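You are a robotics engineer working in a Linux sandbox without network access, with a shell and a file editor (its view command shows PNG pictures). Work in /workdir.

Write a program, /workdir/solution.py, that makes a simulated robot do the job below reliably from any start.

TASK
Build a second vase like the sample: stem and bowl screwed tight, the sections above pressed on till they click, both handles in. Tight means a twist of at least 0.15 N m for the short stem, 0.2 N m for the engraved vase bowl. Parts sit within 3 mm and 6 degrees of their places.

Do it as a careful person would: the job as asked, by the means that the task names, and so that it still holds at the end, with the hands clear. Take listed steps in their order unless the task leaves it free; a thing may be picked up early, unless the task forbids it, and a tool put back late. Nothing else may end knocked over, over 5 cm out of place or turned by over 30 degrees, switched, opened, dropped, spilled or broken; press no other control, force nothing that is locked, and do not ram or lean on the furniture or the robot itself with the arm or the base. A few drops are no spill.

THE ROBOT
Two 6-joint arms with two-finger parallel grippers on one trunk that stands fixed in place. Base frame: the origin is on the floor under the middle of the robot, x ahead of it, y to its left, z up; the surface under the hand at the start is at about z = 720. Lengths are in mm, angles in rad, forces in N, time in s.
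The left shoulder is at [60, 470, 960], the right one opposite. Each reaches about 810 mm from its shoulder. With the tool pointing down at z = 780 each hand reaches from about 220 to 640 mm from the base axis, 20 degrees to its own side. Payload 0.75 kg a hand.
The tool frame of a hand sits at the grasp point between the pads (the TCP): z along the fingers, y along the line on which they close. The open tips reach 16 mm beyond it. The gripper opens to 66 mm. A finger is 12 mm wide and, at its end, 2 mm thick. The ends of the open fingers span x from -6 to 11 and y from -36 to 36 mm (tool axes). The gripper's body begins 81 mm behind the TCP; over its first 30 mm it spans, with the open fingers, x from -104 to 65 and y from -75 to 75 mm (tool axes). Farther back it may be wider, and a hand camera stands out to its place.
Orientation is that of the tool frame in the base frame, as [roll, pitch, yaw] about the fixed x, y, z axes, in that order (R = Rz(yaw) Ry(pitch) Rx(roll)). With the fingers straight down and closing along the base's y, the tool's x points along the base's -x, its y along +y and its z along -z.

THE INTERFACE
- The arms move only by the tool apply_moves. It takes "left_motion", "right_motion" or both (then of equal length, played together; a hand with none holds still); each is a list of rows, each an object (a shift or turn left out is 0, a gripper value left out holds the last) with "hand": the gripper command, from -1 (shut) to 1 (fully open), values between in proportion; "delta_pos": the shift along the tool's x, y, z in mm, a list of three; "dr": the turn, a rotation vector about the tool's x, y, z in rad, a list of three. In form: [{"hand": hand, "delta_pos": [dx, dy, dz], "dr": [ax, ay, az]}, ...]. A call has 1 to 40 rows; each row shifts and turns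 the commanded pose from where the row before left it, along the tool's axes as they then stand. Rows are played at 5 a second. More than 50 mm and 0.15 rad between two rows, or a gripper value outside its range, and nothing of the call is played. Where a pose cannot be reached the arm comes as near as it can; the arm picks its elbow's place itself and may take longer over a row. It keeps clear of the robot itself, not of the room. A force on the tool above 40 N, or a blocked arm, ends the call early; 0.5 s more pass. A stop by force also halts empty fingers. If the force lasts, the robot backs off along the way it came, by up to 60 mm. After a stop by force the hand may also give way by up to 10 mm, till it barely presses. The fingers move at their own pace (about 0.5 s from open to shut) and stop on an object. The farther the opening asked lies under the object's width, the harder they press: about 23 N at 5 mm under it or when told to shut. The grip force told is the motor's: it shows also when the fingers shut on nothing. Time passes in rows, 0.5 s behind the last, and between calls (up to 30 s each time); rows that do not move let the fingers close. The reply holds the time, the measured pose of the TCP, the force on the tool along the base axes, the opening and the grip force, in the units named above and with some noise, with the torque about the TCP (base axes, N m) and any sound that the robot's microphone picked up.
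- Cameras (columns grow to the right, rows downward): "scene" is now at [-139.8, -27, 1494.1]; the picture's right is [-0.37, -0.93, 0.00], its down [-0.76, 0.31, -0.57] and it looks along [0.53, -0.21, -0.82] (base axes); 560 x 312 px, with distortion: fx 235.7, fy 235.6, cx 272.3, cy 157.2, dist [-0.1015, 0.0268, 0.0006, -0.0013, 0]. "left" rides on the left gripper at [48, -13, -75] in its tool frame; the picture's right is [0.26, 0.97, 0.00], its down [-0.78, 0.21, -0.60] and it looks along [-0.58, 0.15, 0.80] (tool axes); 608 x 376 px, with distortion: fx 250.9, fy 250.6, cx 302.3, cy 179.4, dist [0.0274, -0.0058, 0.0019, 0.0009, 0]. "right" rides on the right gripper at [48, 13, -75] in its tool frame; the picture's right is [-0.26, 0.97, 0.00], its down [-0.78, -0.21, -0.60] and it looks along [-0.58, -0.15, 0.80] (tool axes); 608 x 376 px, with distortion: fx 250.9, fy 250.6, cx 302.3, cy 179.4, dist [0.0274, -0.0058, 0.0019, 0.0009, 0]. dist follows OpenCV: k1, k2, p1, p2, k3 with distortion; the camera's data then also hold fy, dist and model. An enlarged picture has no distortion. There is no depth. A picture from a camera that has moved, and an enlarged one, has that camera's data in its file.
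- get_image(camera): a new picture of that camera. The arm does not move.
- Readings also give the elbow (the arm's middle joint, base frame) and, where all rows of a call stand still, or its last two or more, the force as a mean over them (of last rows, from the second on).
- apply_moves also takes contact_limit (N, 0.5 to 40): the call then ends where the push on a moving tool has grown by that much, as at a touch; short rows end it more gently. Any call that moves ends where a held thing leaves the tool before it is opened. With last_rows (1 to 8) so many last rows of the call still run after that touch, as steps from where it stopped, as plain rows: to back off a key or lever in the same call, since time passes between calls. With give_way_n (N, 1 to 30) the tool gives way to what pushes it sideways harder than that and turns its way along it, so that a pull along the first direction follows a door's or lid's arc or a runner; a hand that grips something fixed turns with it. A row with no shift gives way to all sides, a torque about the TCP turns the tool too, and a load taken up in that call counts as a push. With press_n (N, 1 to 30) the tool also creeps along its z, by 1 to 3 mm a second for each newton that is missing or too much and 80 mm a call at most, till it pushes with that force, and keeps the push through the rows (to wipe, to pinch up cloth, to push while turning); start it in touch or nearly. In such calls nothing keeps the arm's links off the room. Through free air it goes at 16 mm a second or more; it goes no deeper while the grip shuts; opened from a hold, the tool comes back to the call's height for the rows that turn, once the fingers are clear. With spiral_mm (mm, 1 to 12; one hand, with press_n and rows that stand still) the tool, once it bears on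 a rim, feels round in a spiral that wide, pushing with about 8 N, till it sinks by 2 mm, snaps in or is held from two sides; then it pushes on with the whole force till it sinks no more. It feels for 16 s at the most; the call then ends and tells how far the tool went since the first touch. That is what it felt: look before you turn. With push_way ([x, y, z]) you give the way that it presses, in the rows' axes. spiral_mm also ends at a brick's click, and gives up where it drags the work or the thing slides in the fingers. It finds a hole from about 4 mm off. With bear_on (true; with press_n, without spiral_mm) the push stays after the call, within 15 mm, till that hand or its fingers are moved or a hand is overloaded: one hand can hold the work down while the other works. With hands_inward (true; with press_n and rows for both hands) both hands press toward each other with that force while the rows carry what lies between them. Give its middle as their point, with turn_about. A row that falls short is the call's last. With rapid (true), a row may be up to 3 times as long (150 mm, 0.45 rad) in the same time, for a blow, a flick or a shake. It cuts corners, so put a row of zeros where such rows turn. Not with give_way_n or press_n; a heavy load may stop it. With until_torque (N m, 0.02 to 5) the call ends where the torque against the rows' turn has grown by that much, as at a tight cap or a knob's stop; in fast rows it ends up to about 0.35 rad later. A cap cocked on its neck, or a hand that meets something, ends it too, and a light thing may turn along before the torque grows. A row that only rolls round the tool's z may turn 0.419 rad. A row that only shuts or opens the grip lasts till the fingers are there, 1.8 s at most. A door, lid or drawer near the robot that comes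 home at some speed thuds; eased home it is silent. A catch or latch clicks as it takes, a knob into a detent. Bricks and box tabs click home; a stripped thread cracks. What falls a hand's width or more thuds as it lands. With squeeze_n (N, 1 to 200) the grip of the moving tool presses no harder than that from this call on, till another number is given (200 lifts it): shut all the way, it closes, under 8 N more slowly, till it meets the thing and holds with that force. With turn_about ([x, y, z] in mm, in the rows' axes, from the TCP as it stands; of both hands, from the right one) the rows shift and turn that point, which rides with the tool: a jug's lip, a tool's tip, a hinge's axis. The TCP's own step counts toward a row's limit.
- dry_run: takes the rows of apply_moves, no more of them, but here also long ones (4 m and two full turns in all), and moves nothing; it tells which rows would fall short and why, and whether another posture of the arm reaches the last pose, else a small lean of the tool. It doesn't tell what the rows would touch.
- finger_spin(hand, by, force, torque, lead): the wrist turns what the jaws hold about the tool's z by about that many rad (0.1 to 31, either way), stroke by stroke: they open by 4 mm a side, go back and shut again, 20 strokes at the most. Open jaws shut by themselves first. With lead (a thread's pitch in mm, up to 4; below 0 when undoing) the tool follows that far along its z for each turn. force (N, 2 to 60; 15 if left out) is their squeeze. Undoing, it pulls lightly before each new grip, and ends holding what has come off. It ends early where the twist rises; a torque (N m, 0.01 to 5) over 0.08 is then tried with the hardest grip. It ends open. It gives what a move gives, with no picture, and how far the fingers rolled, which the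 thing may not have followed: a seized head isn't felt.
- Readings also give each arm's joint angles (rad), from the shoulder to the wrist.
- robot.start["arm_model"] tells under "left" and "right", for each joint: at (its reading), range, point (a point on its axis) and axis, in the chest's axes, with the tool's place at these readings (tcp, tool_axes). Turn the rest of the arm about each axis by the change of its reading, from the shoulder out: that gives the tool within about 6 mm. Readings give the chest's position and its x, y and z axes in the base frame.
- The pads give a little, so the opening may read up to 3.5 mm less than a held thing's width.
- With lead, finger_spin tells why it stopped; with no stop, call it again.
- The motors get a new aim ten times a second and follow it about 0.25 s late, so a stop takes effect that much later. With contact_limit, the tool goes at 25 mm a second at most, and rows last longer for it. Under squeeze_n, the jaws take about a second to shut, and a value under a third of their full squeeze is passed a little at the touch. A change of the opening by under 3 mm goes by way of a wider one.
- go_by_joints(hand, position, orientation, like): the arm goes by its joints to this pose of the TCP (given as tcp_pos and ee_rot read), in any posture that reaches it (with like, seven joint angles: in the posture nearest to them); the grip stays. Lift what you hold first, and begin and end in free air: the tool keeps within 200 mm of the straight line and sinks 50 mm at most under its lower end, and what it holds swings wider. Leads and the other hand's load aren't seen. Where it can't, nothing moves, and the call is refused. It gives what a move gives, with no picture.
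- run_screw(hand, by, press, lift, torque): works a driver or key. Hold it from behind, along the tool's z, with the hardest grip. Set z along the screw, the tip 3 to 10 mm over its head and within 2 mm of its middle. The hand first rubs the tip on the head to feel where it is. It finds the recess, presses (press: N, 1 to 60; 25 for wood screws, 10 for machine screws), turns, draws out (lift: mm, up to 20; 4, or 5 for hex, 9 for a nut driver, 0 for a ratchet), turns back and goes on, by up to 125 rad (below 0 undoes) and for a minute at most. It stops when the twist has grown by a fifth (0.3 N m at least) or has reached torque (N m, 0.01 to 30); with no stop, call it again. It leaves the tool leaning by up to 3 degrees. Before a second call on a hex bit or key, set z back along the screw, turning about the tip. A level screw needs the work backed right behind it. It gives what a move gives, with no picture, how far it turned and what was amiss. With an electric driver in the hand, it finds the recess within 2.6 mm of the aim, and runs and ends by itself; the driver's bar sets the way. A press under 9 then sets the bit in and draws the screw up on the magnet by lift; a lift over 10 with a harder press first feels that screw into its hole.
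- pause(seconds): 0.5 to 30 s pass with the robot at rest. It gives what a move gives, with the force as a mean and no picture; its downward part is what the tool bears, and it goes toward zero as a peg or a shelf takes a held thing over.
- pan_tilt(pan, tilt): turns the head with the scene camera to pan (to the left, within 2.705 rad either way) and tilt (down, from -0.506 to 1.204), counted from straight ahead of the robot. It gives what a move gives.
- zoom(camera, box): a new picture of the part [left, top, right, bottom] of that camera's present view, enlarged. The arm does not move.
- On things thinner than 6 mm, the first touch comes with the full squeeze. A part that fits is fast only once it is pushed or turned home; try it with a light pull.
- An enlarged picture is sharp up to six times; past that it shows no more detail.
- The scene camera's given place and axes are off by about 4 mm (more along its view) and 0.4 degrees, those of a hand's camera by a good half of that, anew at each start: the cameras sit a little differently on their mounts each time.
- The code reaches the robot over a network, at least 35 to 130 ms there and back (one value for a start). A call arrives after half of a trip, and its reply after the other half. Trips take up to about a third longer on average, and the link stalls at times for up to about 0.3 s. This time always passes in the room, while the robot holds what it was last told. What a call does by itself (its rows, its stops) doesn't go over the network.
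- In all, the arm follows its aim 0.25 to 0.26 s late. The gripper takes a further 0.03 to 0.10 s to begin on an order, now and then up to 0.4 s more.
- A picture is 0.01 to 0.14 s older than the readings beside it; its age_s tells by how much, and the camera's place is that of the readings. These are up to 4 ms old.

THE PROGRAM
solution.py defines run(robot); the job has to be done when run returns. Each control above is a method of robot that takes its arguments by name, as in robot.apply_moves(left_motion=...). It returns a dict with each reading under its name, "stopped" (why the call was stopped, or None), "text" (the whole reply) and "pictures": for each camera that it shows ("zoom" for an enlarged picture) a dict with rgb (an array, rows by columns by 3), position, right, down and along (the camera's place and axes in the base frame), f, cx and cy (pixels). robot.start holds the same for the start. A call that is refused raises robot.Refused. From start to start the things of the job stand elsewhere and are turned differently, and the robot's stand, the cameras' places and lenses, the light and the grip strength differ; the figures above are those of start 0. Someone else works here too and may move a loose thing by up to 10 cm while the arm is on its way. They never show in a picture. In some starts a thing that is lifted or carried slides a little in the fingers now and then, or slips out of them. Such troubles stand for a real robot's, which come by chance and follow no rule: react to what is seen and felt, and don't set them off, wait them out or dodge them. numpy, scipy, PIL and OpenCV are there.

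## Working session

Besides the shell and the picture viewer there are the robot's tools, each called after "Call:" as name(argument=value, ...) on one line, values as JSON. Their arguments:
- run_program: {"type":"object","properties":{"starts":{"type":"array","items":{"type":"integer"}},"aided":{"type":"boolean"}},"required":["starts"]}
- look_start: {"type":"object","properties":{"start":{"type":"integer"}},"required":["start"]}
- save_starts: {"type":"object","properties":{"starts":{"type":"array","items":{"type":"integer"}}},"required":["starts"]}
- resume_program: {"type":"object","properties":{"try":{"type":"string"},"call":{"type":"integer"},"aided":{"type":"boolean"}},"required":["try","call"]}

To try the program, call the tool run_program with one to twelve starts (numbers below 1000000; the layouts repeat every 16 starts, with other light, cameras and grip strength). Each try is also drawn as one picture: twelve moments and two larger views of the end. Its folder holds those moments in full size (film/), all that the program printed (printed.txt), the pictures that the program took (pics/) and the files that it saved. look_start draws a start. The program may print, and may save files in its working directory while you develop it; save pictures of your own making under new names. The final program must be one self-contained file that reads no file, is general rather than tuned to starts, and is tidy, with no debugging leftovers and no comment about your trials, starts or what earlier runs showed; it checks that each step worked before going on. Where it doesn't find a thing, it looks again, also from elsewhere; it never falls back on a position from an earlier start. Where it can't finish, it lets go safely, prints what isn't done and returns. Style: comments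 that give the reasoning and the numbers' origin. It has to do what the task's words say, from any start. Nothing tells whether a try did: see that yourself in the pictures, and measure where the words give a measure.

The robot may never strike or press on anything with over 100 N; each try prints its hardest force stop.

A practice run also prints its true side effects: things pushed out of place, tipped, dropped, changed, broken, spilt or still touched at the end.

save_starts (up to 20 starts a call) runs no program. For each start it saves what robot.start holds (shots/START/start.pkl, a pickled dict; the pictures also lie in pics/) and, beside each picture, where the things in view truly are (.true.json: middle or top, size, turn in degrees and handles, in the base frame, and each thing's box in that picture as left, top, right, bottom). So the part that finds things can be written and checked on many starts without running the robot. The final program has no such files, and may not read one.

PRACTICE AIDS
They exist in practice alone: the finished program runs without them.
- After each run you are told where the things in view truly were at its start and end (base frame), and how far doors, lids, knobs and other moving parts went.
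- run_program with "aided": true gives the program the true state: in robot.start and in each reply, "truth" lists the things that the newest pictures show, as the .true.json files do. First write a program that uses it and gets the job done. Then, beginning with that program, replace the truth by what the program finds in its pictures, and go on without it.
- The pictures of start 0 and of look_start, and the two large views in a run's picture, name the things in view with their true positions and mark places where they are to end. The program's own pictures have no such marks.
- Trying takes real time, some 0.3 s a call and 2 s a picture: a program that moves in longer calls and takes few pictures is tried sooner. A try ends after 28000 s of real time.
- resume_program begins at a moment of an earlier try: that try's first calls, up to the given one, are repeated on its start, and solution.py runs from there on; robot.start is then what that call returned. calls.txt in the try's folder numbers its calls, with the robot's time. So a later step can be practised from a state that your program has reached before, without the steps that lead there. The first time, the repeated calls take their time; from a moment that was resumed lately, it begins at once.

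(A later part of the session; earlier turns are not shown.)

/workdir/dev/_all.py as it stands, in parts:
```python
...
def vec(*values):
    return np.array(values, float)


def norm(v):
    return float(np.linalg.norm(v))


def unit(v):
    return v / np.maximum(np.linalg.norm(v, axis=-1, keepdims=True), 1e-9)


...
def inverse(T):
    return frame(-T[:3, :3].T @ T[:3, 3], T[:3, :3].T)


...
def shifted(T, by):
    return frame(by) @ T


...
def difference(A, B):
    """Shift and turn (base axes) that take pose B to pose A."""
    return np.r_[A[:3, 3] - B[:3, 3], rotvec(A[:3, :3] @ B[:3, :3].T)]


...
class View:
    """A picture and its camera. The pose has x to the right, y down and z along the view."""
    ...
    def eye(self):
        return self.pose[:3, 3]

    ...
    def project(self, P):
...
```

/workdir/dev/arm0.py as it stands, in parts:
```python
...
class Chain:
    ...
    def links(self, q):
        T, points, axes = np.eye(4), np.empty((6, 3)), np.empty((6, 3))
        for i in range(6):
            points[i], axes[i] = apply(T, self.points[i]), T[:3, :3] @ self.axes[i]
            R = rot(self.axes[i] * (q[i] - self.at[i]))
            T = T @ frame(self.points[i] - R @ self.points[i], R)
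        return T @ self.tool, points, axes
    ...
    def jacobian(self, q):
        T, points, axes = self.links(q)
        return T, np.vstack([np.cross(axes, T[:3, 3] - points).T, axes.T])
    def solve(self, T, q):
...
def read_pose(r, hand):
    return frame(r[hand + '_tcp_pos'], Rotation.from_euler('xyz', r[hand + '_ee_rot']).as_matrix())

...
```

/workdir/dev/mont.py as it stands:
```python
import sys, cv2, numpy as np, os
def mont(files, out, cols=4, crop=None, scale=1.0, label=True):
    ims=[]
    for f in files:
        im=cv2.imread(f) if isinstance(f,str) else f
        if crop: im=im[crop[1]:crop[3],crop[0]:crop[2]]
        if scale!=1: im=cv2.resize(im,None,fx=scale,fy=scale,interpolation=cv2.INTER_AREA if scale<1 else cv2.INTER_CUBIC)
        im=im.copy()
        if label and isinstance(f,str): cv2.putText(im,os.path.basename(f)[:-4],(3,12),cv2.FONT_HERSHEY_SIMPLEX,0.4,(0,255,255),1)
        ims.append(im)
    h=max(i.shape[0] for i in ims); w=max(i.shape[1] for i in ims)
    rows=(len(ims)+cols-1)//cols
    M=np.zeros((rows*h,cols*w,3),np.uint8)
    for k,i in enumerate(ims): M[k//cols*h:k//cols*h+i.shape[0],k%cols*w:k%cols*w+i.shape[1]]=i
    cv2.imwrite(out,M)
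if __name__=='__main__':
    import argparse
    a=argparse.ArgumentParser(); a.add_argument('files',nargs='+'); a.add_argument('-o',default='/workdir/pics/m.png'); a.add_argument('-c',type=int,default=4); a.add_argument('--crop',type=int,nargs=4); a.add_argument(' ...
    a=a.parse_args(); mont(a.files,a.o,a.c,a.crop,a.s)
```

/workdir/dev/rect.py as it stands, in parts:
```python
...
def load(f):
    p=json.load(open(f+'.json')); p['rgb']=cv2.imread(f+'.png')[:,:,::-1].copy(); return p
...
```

View /workdir/pics/m.png

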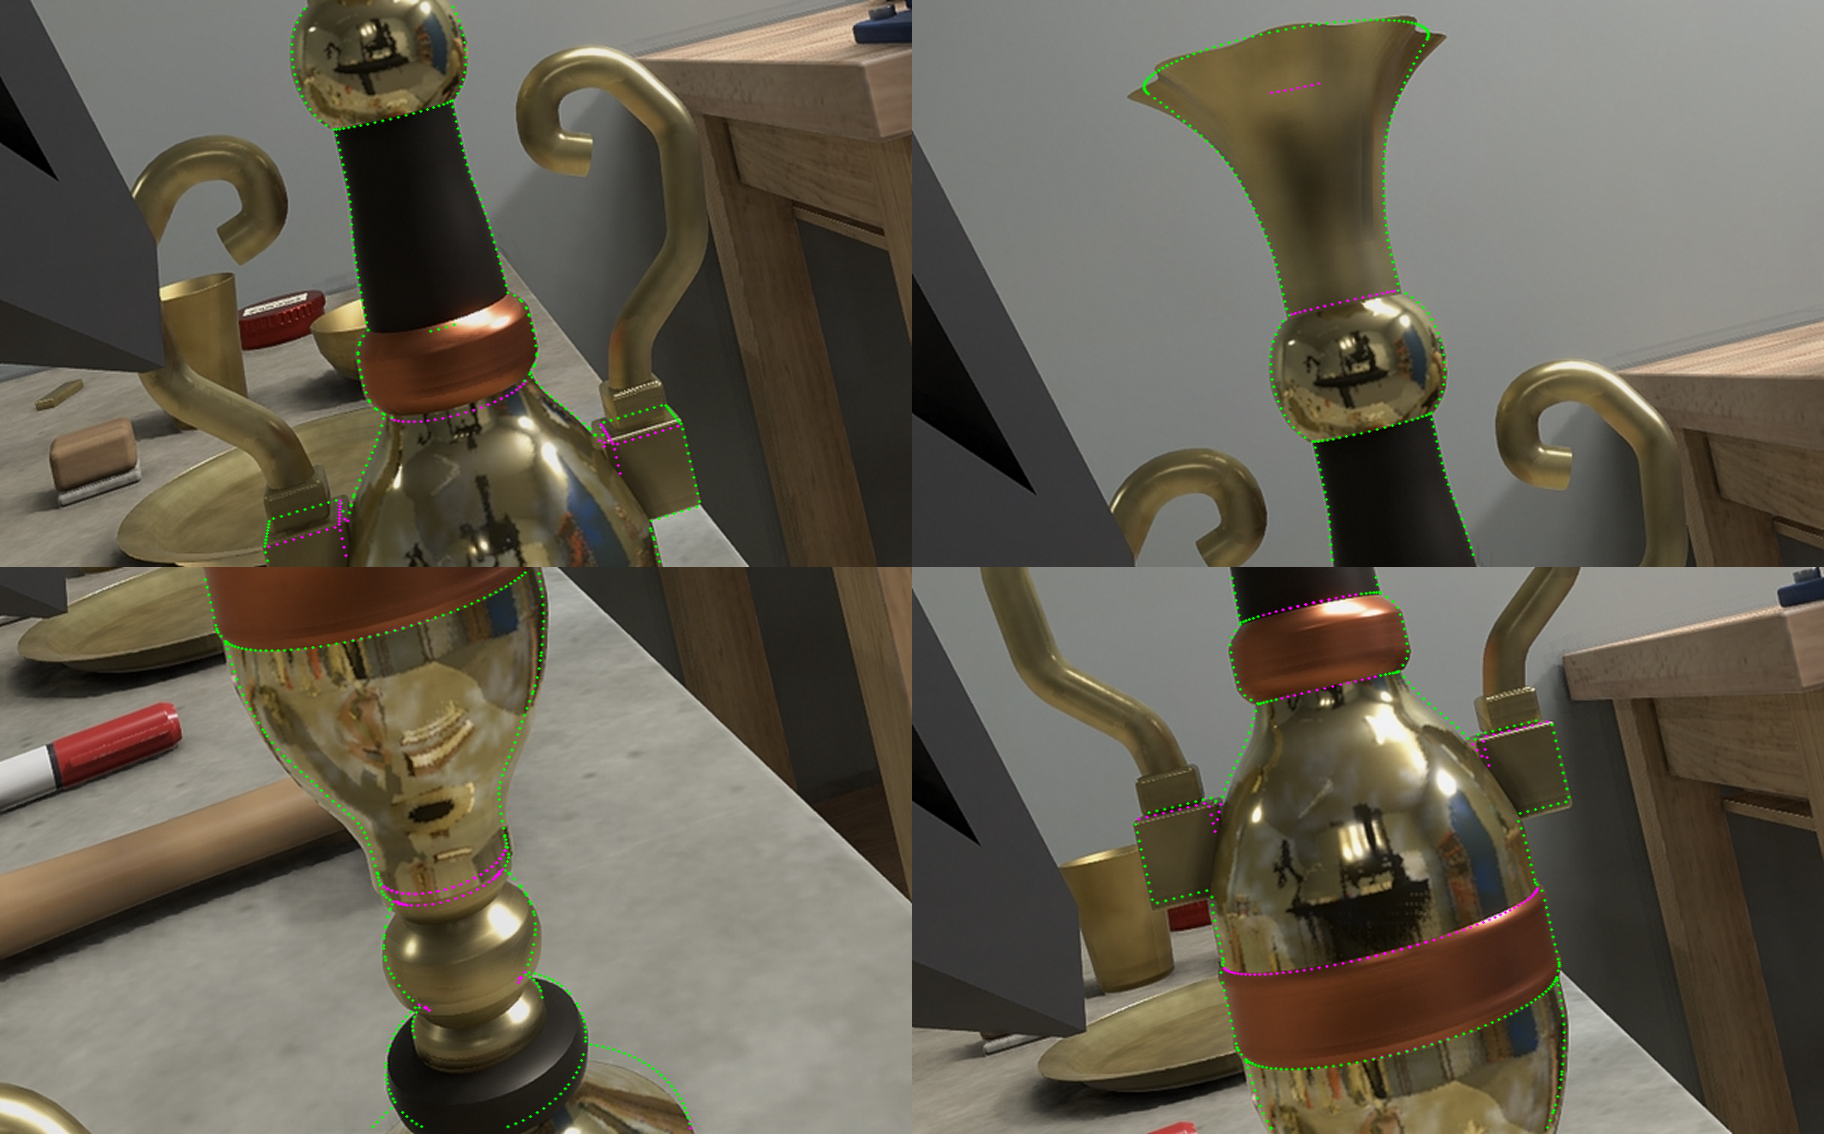

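```bash
cd /workdir; cat > dev/t4.py <<'EOF'
from lib import *
exec(open('/workdir/dev/arm0.py').read())
R0,out=pickle.load(open(f'/workdir/runs/{sys.argv[1]}/cal.pkl','rb'))
st=dict(R0['start'],arm_model=R0['model']); C=Chain(st,'left')
out=[o for o in out if o['kind']=='wide']
rows=[]
for o in out:
    T,J=C.jacobian(o['q']); q=C.solve(o['true'],o['q'])
    rows.append(np.r_[o['q'],np.degrees(q-o['q'])])
rows=np.array(rows); print(rows[np.argsort(rows[:,4])].round(2))
def test(name,feat,mountterm=True):
    A=[];b=[];raw=[];Araw=[]
    for o in out:
        q=o['q']; T,J=C.jacobian(q); cam=o['read']@o['mount']
        d=difference(o['cam'],cam)
        Jc=J.copy(); Jc[:3]+=np.cross(J[3:].T,cam[:3,3]-T[:3,3]).T
        F=feat(q,T,J); M=np.hstack([Jc[:,[i]]*f for i,f in F])
        M=np.hstack([M,np.kron(np.eye(2),T[:3,:3])])
        W=np.linalg.cholesky(np.linalg.inv(o['cov']*2+np.diag([.3]*3+[.002]*3)**2)).T
        A.append(W@M); b.append(W@d); raw.append(d); Araw.append(M)
    A=np.vstack(A);b=np.concatenate(b); n=A.shape[1]
    P=np.diag([1/0.1]*(n-6)+[1/2.5]*3+[1/0.004]*3)
    x=np.linalg.lstsq(np.vstack([A,P]),np.r_[b,np.zeros(n)],rcond=None)[0]
    res=np.array(raw)-np.array(Araw)@x
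    print(name,'chi',np.std(b-A@x).round(2),res.std(0)[:3],np.degrees(res.std(0)[3:]),'\n  ',np.degrees(x[:-6]),x[-6:-3],np.degrees(x[-3:]))
mid=np.mean([o['q'] for o in out],0)
off=lambda q,T,J:[(i,1) for i in range(6)]
test('off',off)
test('off+gain',lambda q,T,J:off(q,T,J)+[(i,q[i]-mid[i]) for i in range(6)])
def grav(q,T,J):
    T,pts,ax=C.links(q); com=T[:3,3]-120*T[:3,2]
    return [(i,np.cross(ax[i],com-pts[i])[2]/(100 if i>2 else 400)) for i in (1,2,3,4)]
test('off+grav',lambda q,T,J:off(q,T,J)+grav(q,T,J))
test('off+gain+grav',lambda q,T,J:off(q,T,J)+[(i,q[i]-mid[i]) for i in range(6)]+grav(q,T,J))
test('off+sin',lambda q,T,J:off(q,T,J)+[(i,f(q[i])) for i in range(6) for f in (np.sin,np.cos)])
EOF
cd dev; python3 t4.py 008_start8
```

```text
[[ 0.34 -0.03  2.27 -0.02  0.51 -0.06 -0.7   0.33 -0.1   1.   -0.45 -5.1 ]
 [ 0.68  0.28  2.01 -0.    0.55 -0.65 -0.52  0.56  0.28  1.   -1.76 -4.96]
 [ 0.73  0.19  2.01  0.    0.56  0.65 -0.56  0.46  0.25  1.24 -0.88 -5.17]
 [ 0.35  0.26  1.93 -0.01  0.57 -0.   -0.55  0.82 -0.87  0.76  0.26 -4.9 ]
 [ 0.32 -0.18  2.47  0.43  0.59  0.29 -0.69  0.37  0.81  2.14 -1.36 -6.29]
 [ 0.21 -0.25  2.27 -0.    0.79  0.   -0.47  0.08  0.31  0.93 -0.73 -4.78]
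 [ 0.63  0.35  1.86 -0.44  0.84  0.45 -1.13  0.09  0.4   1.43 -1.13 -5.88]
 [ 0.18 -0.4   2.39  0.44  0.85 -0.53 -0.48  0.36  0.28  1.37 -0.98 -5.35]
 [ 0.84 -0.12  2.06 -0.01  0.86  0.02 -0.57  0.4   0.48  1.14 -1.31 -5.22]
 [ 0.36 -0.2   2.26 -0.    0.87 -0.75 -0.67  0.58 -0.03  1.33 -0.97 -5.34]
 [ 0.2  -0.26  2.07 -0.    0.95  0.01  1.44 -0.43  0.12 -1.21 -0.04 -2.01]
 [ 0.27 -0.18  2.29 -0.    0.98  0.01 -0.49 -0.37  1.3   1.04 -1.68 -4.73]
 [ 0.77  0.18  1.92 -0.    0.98 -0.22 -0.58  0.25  0.58  1.11 -1.38 -5.19]
 [ 0.6   0.12  1.71 -0.17  1.04  0.14 -0.94  0.2   0.26  1.55 -0.85 -5.77]
 [ 0.77  0.01  1.78  0.05  1.06  1.09 -0.41 -0.3   1.45  1.33 -1.52 -5.21]
 [ 0.55  0.36  1.57 -0.    1.12 -0.   -0.74 -0.04  0.75  1.29 -1.19 -5.59]
 [ 0.5   0.1   1.83  0.29  1.17 -0.51 -0.32  0.67 -0.15  1.11 -0.71 -5.06]
 [ 0.77  0.31  1.55 -0.    1.18 -0.67 -0.41  0.87 -0.63  1.06 -0.32 -5.01]
 [ 0.55  0.34  1.48  0.    1.22 -0.01 -0.9   0.31  0.3   1.53 -0.83 -5.82]
 [ 0.72 -0.16  1.92 -0.    1.34 -0.74 -0.33  0.32  0.5   1.13 -1.32 -5.02]
 [ 0.66  0.09  1.66 -0.    1.41 -1.46 -0.1   1.99 -2.36  1.11  0.95 -4.94]
 [ 0.69  0.34  1.27 -0.    1.52  0.72 -0.45 -0.92  2.3   1.15 -1.96 -5.17]
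 [ 0.66  0.66  1.13 -0.    1.54  0.01 -0.74 -0.32  1.23  1.31 -1.4  -5.61]
 [ 0.49  0.56  1.18  0.03  1.56 -0.01 -0.8   0.13  0.42  1.34 -0.71 -5.65]
 [ 0.4   0.39  1.25  0.    1.65  0.   -0.97 -0.53  1.68  1.44 -1.71 -5.81]
 [ 0.71  0.84  0.53 -0.13  1.88  0.38 -0.66 -3.51  7.12  1.33 -4.59 -5.09]]
off chi 1.72 [1.61 2.06 1.47] [0.35 0.26 0.13] 
   [-0.37 -0.14  0.25  1.42 -0.49 -5.17] [-0.11  2.76  3.54] [-0.19 -0.05 -0.01]
off+gain chi 1.7 [1.62 2.05 1.43] [0.35 0.27 0.13] 
   [-0.35 -0.24  0.29  1.41 -0.47 -5.15  0.    0.16  0.04  0.13 -0.01  0.01] [-0.29  2.88  3.97] [-0.18 -0.   -0.01]
off+grav chi 1.7 [1.63 2.04 1.41] [0.35 0.27 0.13] 
   [-0.35 -0.49  0.45  1.41 -0.48 -5.14 -0.23  0.21  0.21 -0.11] [-0.32  2.89  4.12] [-0.17  0.01 -0.01]
off+gain+grav chi 1.67 [1.61 2.04 1.41] [0.35 0.27 0.13] 
   [-0.36 -1.65  0.84  1.42 -0.38 -5.15  0.03 -0.63  0.13  0.06  0.06  0.01 -1.4   0.85 -0.01 -0.2 ] [-0.35  2.87  4.64] [-0.18  0.02 -0.01]
off+sin chi 1.61 [1.55 1.92 1.34] [0.35 0.28 0.16] 
   [ 2.26 -2.06  1.14  0.97 -1.45 -5.09 -1.31 -2.34  0.41  1.82 -0.81  0.23  0.18  0.46  0.79  0.55  0.03 -0.09] [-0.44  2.75  3.82] [-0.19  0.03 -0.01]
```

```bash
cd /workdir; cat > dev/t5.py <<'EOF'
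from lib import *
exec(open('/workdir/dev/arm0.py').read())
R=pickle.load(open('/workdir/runs/007_start1/rec.pkl','rb'))
Z=[]
for r in R[1:3]:
    im=(255*(r['hand']['rgb'][:,:,::-1]/255.)**0.6).astype(np.uint8)
    im=cv2.resize(im[80:376,60:608],None,fx=2.4,fy=2.4,interpolation=cv2.INTER_CUBIC)
    for x in range(80,608,20):
        for y in range(100,376,20):
            p=(int((x-60+.5)*2.4),int((y-80+.5)*2.4)); cv2.circle(im,p,1,(0,255,255),-1)
            if y==100 and x%40==0: cv2.putText(im,str(x),(p[0]-12,p[1]-30),0,0.4,(0,255,255))
            if x==80: cv2.putText(im,str(y),(p[0]-40,p[1]+4),0,0.4,(0,255,255))
    Z.append(im); print(r['r']['left_finger_gap'])
mont(Z,'/workdir/pics/m.png',1)
EOF
cd dev; python3 t5.py
```

```text
66.1
32.9
```

View /workdir/pics/m.png

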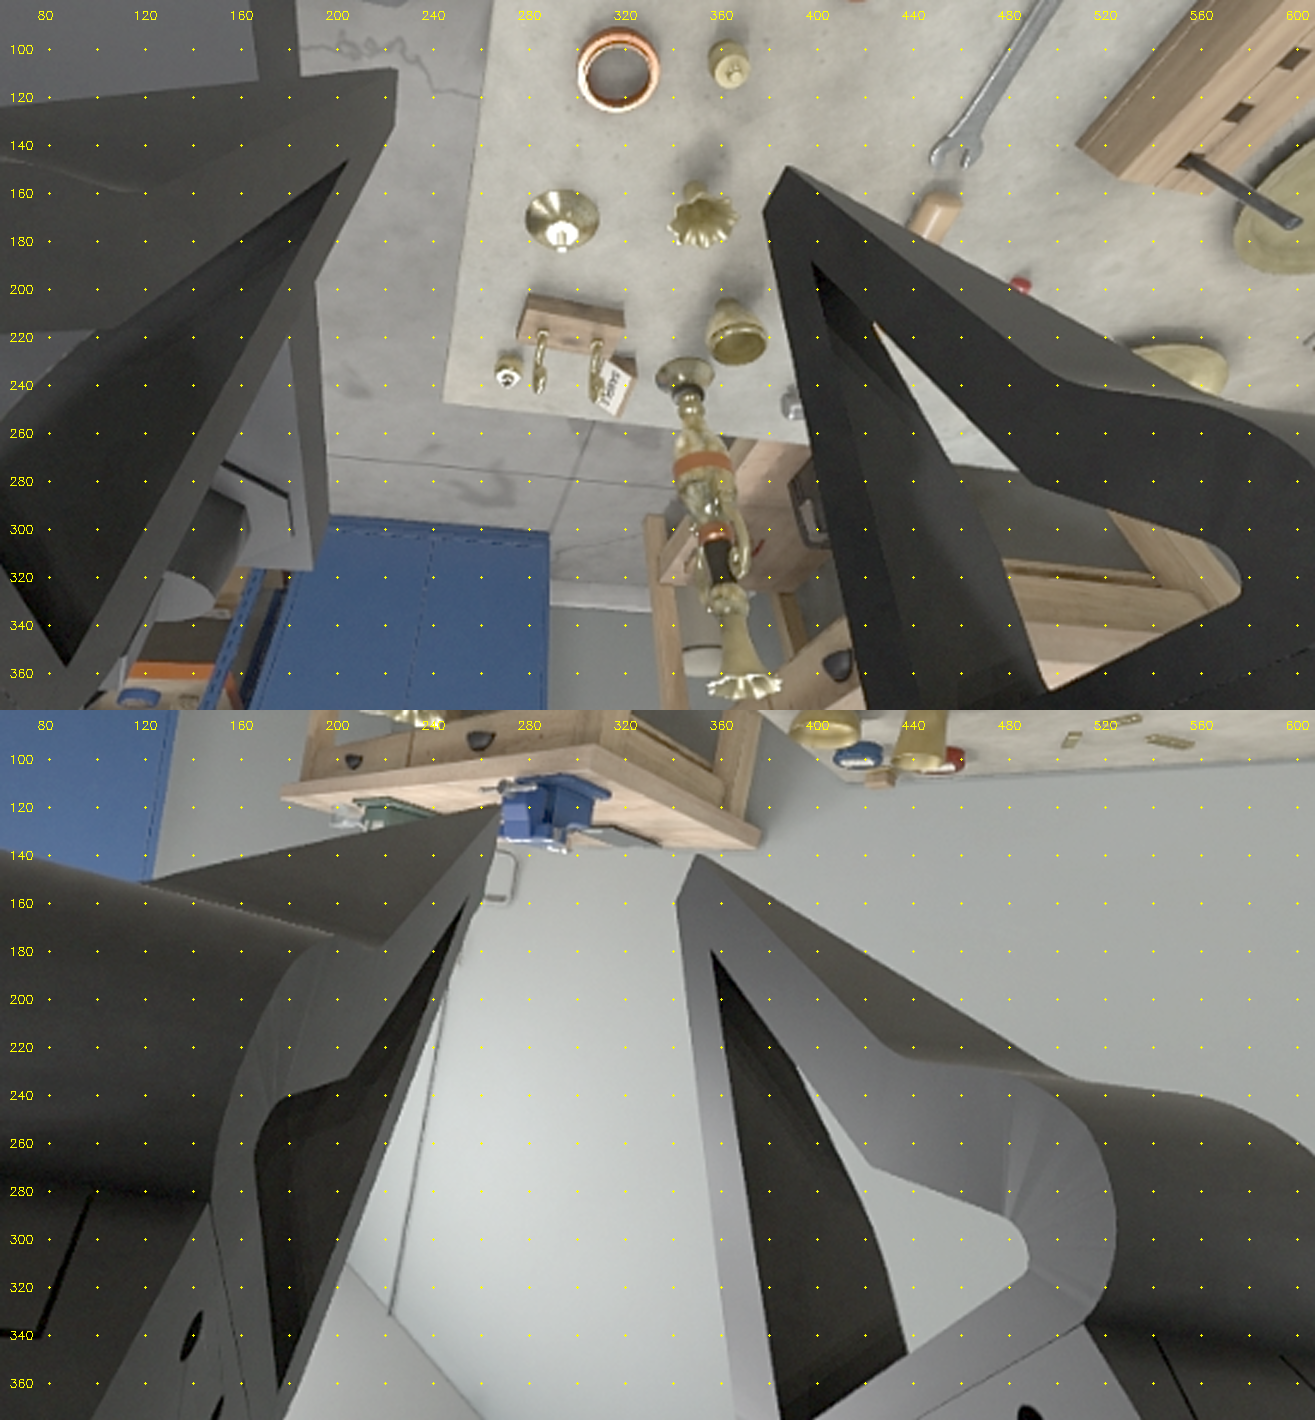

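```bash
cd /workdir; cat > dev/t5.py <<'EOF'
from lib import *
exec(open('/workdir/dev/arm0.py').read())
R=pickle.load(open('/workdir/runs/007_start1/rec.pkl','rb'))
def hit(r,uv,ax,val):
    v=View(r['hand']); M=inverse(read_pose(r['r'],'left'))@v.told
    K=np.array([[v.focal[0],0,v.middle[0]],[0,v.focal[1],v.middle[1]],[0,0,1]])
    xy=cv2.undistortPoints(np.float32([[uv]]),K,np.array(v.dist))[0,0]
    d=M[:3,:3]@np.r_[xy,1]; return M[:3,3]+d*(val-M[ax,3])/d[ax]
v=View(R[1]['hand']); print((inverse(read_pose(R[1]['r'],'left'))@v.told).round(3))
for r,s,pts in ((R[1],-33.05,[(225,108.5),(224,132),(191,197),(101,368)]),(R[2],-16.45,[(268,119),(262,142),(179,375)]),(R[1],33.05,[(387.5,148.5),(377.5,167.5),(398,265),(420,375)]),(R[2],16.45,[(349,139),(341,160),(368,375)])):
    print(s,[hit(r,p,1,s) for p in pts])
# outer near edge: lines through two pictures
for s,a,b in ((-1,[(225,108.5),(60,124)],[(268,119),(120,151.5)]),(1,[(387.5,148.5),(520,220)],[(349,139),(500,229)])):
    pl=[]
    for r,g,pts in ((R[1],33.05,a),(R[2],16.45,b)):
        P=[hit(r,p,2,0) for p in pts]; c=vec(48,-13,-75); n=unit(np.cross(P[0]-c,P[1]-c)); pl.append((n,n@(c-[0,s*g,0])))
    for z in (16,0,-20,-40): print(s,z,np.linalg.solve([p[0][:2] for p in pl],[p[1]-p[0][2]*z for p in pl]))
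EOF
cd dev; python3 t5.py
```

```text
[[  0.26  -0.78  -0.58  48.37]
 [  0.97   0.2    0.15 -12.36]
 [ -0.    -0.6    0.8  -75.68]
 [  0.     0.     0.     1.  ]]
-33.05 [array([  3.61, -33.05,  24.16]), array([ -8.22, -33.05,  26.1 ]), array([-11.01, -33.05, -14.81]), array([-13.  , -33.05, -58.92])]
-16.45 [array([-16.87, -16.45,  68.05]), array([-18.53, -16.45,  41.83]), array([ 12.01, -16.45, -66.2 ])]
33.05 [array([ 9.11, 33.05, 11.66]), array([-0.16, 33.05, 11.51]), array([ -8.87,  33.05, -29.31]), array([-14.95,  33.05, -54.71])]
16.45 [array([ 9.15, 16.45,  9.9 ]), array([ 0.04, 16.45,  8.96]), array([ -8.88,  16.45, -58.07])]
-1 16 [9.47 7.66]
-1 0 [12.48 -0.21]
-1 -20 [ 16.24 -10.05]
-1 -40 [ 20.   -19.89]
1 16 [ 11.57 -14.9 ]
1 0 [13.86 -4.14]
1 -20 [16.73  9.32]
1 -40 [19.6  22.78]
```

```bash
cd /workdir; cat > dev/t5.py <<'EOF'
from lib import *
from scipy.optimize import least_squares
exec(open('/workdir/dev/arm0.py').read())
R=pickle.load(open('/workdir/runs/007_start1/rec.pkl','rb'))
obs=[(R[1],-1,33.05,(225,108.5),(224,132),[(191,197),(101,368)],(60,124)),(R[2],-1,16.45,(268,119),(262,142),[(179,375)],(120,151.5)),(R[1],1,33.05,(387.5,148.5),(377.5,167.5),[(398,265),(420,375)],(520,220)),(R[2],1,16.45,(349,139),(341,160),[(368,375)],(500,229))]
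def res(x):
    dy,xn,xf,zt,sf,sn,so,t,zf=x; out=[]
    for r,s,g,near,far,fe,oe in obs:
        v=View(r['hand']); v.pose=shifted(inverse(read_pose(r['r'],'left'))@v.told,[0,dy,0])
        out+=list(v.project(vec(xn,s*(g+1.0),zt))-near)+list(v.project(vec(xf,s*g,zf))-far)
        def dist(a,b,p):
            L=v.project(a+(b-a)*np.linspace(0,1,400)[:,None]); i=min(np.linalg.norm(L-p,axis=1).argmin(),398); d=unit(L[i+1]-L[i]); e=p-L[i]; return d[0]*e[1]-d[1]*e[0]
        for p in fe: out.append(dist(vec(xf,s*g,zf),vec(xf-sf*80,s*g,zf-80),p))
        out.append(dist(vec(xn,s*(g+t),zt),vec(xn+sn*60,s*(g+t+so*60),zt-60),oe))
    return out+[t-2,zf-zt]
s=least_squares(res,[-3,6,-6,16,0.1,0.1,0.5,2,16]); print(s.x,np.round(s.fun,1))
EOF
cd dev; python3 t5.py
```

```text
[-0.16  6.78 -2.77 15.91  0.14  0.26  0.26  1.87 14.84] [-7.1 -0.4 -5.7  0.6 -3.9  0.6 -0.6 -6.1 -2.1 -1.8 -1.7 17.6  0.2 -2.8  0.3 -4.1  0.6  0.6  7.6 -0.3 -1.7 -1.2 -3.7 -1.9 -7.3 -0.2 -0.1 -1.1]
```

```bash
cd /workdir; cat > dev/t6.py <<'EOF'
from lib import *
R=pickle.load(open('/workdir/runs/008_start8/rec.pkl','rb'))[1:]
prev=None; S={}
for r in R:
    e=(r['q']-r['aim'])*1000
    if r['kind']=='wide' and prev is not None:
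        for j in range(6):
            d=r['aim'][j]-prev['aim'][j]
            if abs(d)>0.04: S.setdefault((j,int(np.sign(d))),[]).append((round(r['q'][1],1),int(round(e[j]))))
    if r['kind']=='play': print(r['joint'],-r['sign'],e.round(0),r['r']['left_wrist_force'],r['r']['left_ft_torque'])
    prev=r
for k in sorted(S): print(k,[b for a,b in sorted(S[k])])
EOF
cd dev; python3 t6.py
```

```text
0 -1 [ 9.  4. 23. -4.  0.  2.] [-0.9, 2.0, -0.7] [0.04, 0.03, -0.02]
0 1 [ 2.  5. 17. -5.  5.  4.] [-2.1, 2.3, -2.1] [-0.04, -0.02, -0.01]
1 -1 [ 2. 23. 13.  1.  7.  4.] [0.4, 0.0, -1.6] [-0.02, -0.02, 0.04]
1 1 [ 2.  7. 12. -1.  1.  5.] [-1.0, 0.8, -0.4] [0.04, 0.0, -0.02]
2 -1 [ 1.  8. 24.  3. -3.  3.] [-2.4, 1.6, -0.7] [0.01, -0.03, 0.04]
2 1 [-0. 18. -6. -1.  4.  2.] [-0.3, -0.9, 0.5] [0.01, 0.02, 0.05]
3 -1 [-1. 18. -4.  3.  4.  1.] [0.7, 0.4, 1.2] [0.0, 0.04, 0.01]
3 1 [-0. 16.  4. -2.  1.  1.] [1.0, -1.6, 0.2] [0.06, 0.0, 0.01]
4 -1 [ 0. 18.  3. -3.  3.  2.] [0.2, -0.6, 1.3] [0.0, 0.04, -0.02]
4 1 [-1. 18.  4. -0. -0. -0.] [1.3, -1.6, 1.3] [0.0, -0.05, -0.02]
5 -1 [-1. 17.  5.  1.  1.  9.] [1.7, -2.4, 0.2] [0.01, 0.07, 0.04]
5 1 [-0. 16.  6. -2. -1. -1.] [2.0, -1.7, 0.5] [0.06, 0.03, 0.0]
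0 -1 [ 3. 26. 12. -7. 10.  7.] [-0.9, -0.2, -3.1] [-0.03, -0.06, -0.05]
0 1 [-3. 21. 10.  2.  9. -3.] [-1.7, 0.6, -0.9] [-0.04, 0.0, 0.03]
1 -1 [  2.  32.   7. -11.  10.  15.] [0.3, 2.2, -1.1] [0.0, -0.04, -0.01]
1 1 [1. 9. 8. 5. 4. 2.] [-2.1, -1.1, 1.8] [0.05, 0.04, 0.04]
2 -1 [ 1. 12.  8. -7. 12. 11.] [-1.3, 0.9, -0.5] [0.05, 0.04, 0.01]
2 1 [  2.  12. -11.  -2.  14.   7.] [0.8, -0.3, 0.8] [0.03, 0.06, 0.03]
3 -1 [ 2. 12. -3. -5.  2.  6.] [1.6, 0.0, 1.1] [0.0, 0.06, 0.0]
3 1 [  2.  12.  -4. -10.   5.  12.] [-0.2, -0.3, 0.8] [-0.01, -0.01, 0.02]
4 -1 [  3.  13.  -3. -10.  14.  13.] [-0.4, 0.5, 1.3] [0.03, 0.05, -0.01]
4 1 [  3.  14.  -4. -11.   1.  14.] [1.1, 0.7, 0.9] [-0.02, -0.02, -0.02]
5 -1 [ 3. 15. -3. -0.  7.  9.] [-0.2, 0.5, 1.0] [-0.04, 0.03, 0.02]
5 1 [ 3. 14. -0. -7.  0.  1.] [0.9, 1.0, 0.4] [0.06, 0.03, -0.03]
(0, -1) [8, 0, 9, 9, 15, 4, 4, 16, 4, 4, 4, 3, 2]
(0, 1) [-5, -3, 2, -4, -6, -3, 1, -6, -4, 2, -1, -1]
(1, -1) [14, 7, 11, 18, 20, 23, 28, 20, 30, 29, 30, 34, 34]
(1, 1) [-6, 4, 8, 4, 6, 10, 14, 8, 13, 22]
(2, -1) [18, 32, 12, 23, 10, 12, 14, 18, 19, 5, 19, 4]
(2, 1) [-2, 5, -6, -5, 4, -7, 0, 1, -3, 1, -4, 0]
(3, -1) [-3, 1, -3, 4, -4, 2, 5]
(3, 1) [-7, -19, -18, -1, -11, -3, -2]
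(4, -1) [-1, 7, 6, 7, 1, 0, 0, 4, 4, 8, 8, 9, 3]
(4, 1) [2, 9, -2, 3, 0, -8, -4, 2, -5, 3]
(5, -1) [4, 13, 8, 9, 17, 21, 9, 21, 15, 4, 13, 6, 6]
(5, 1) [-1, 8, 11, -10, -8, -8, -8, -8, -4, -3, -2, -7]
```

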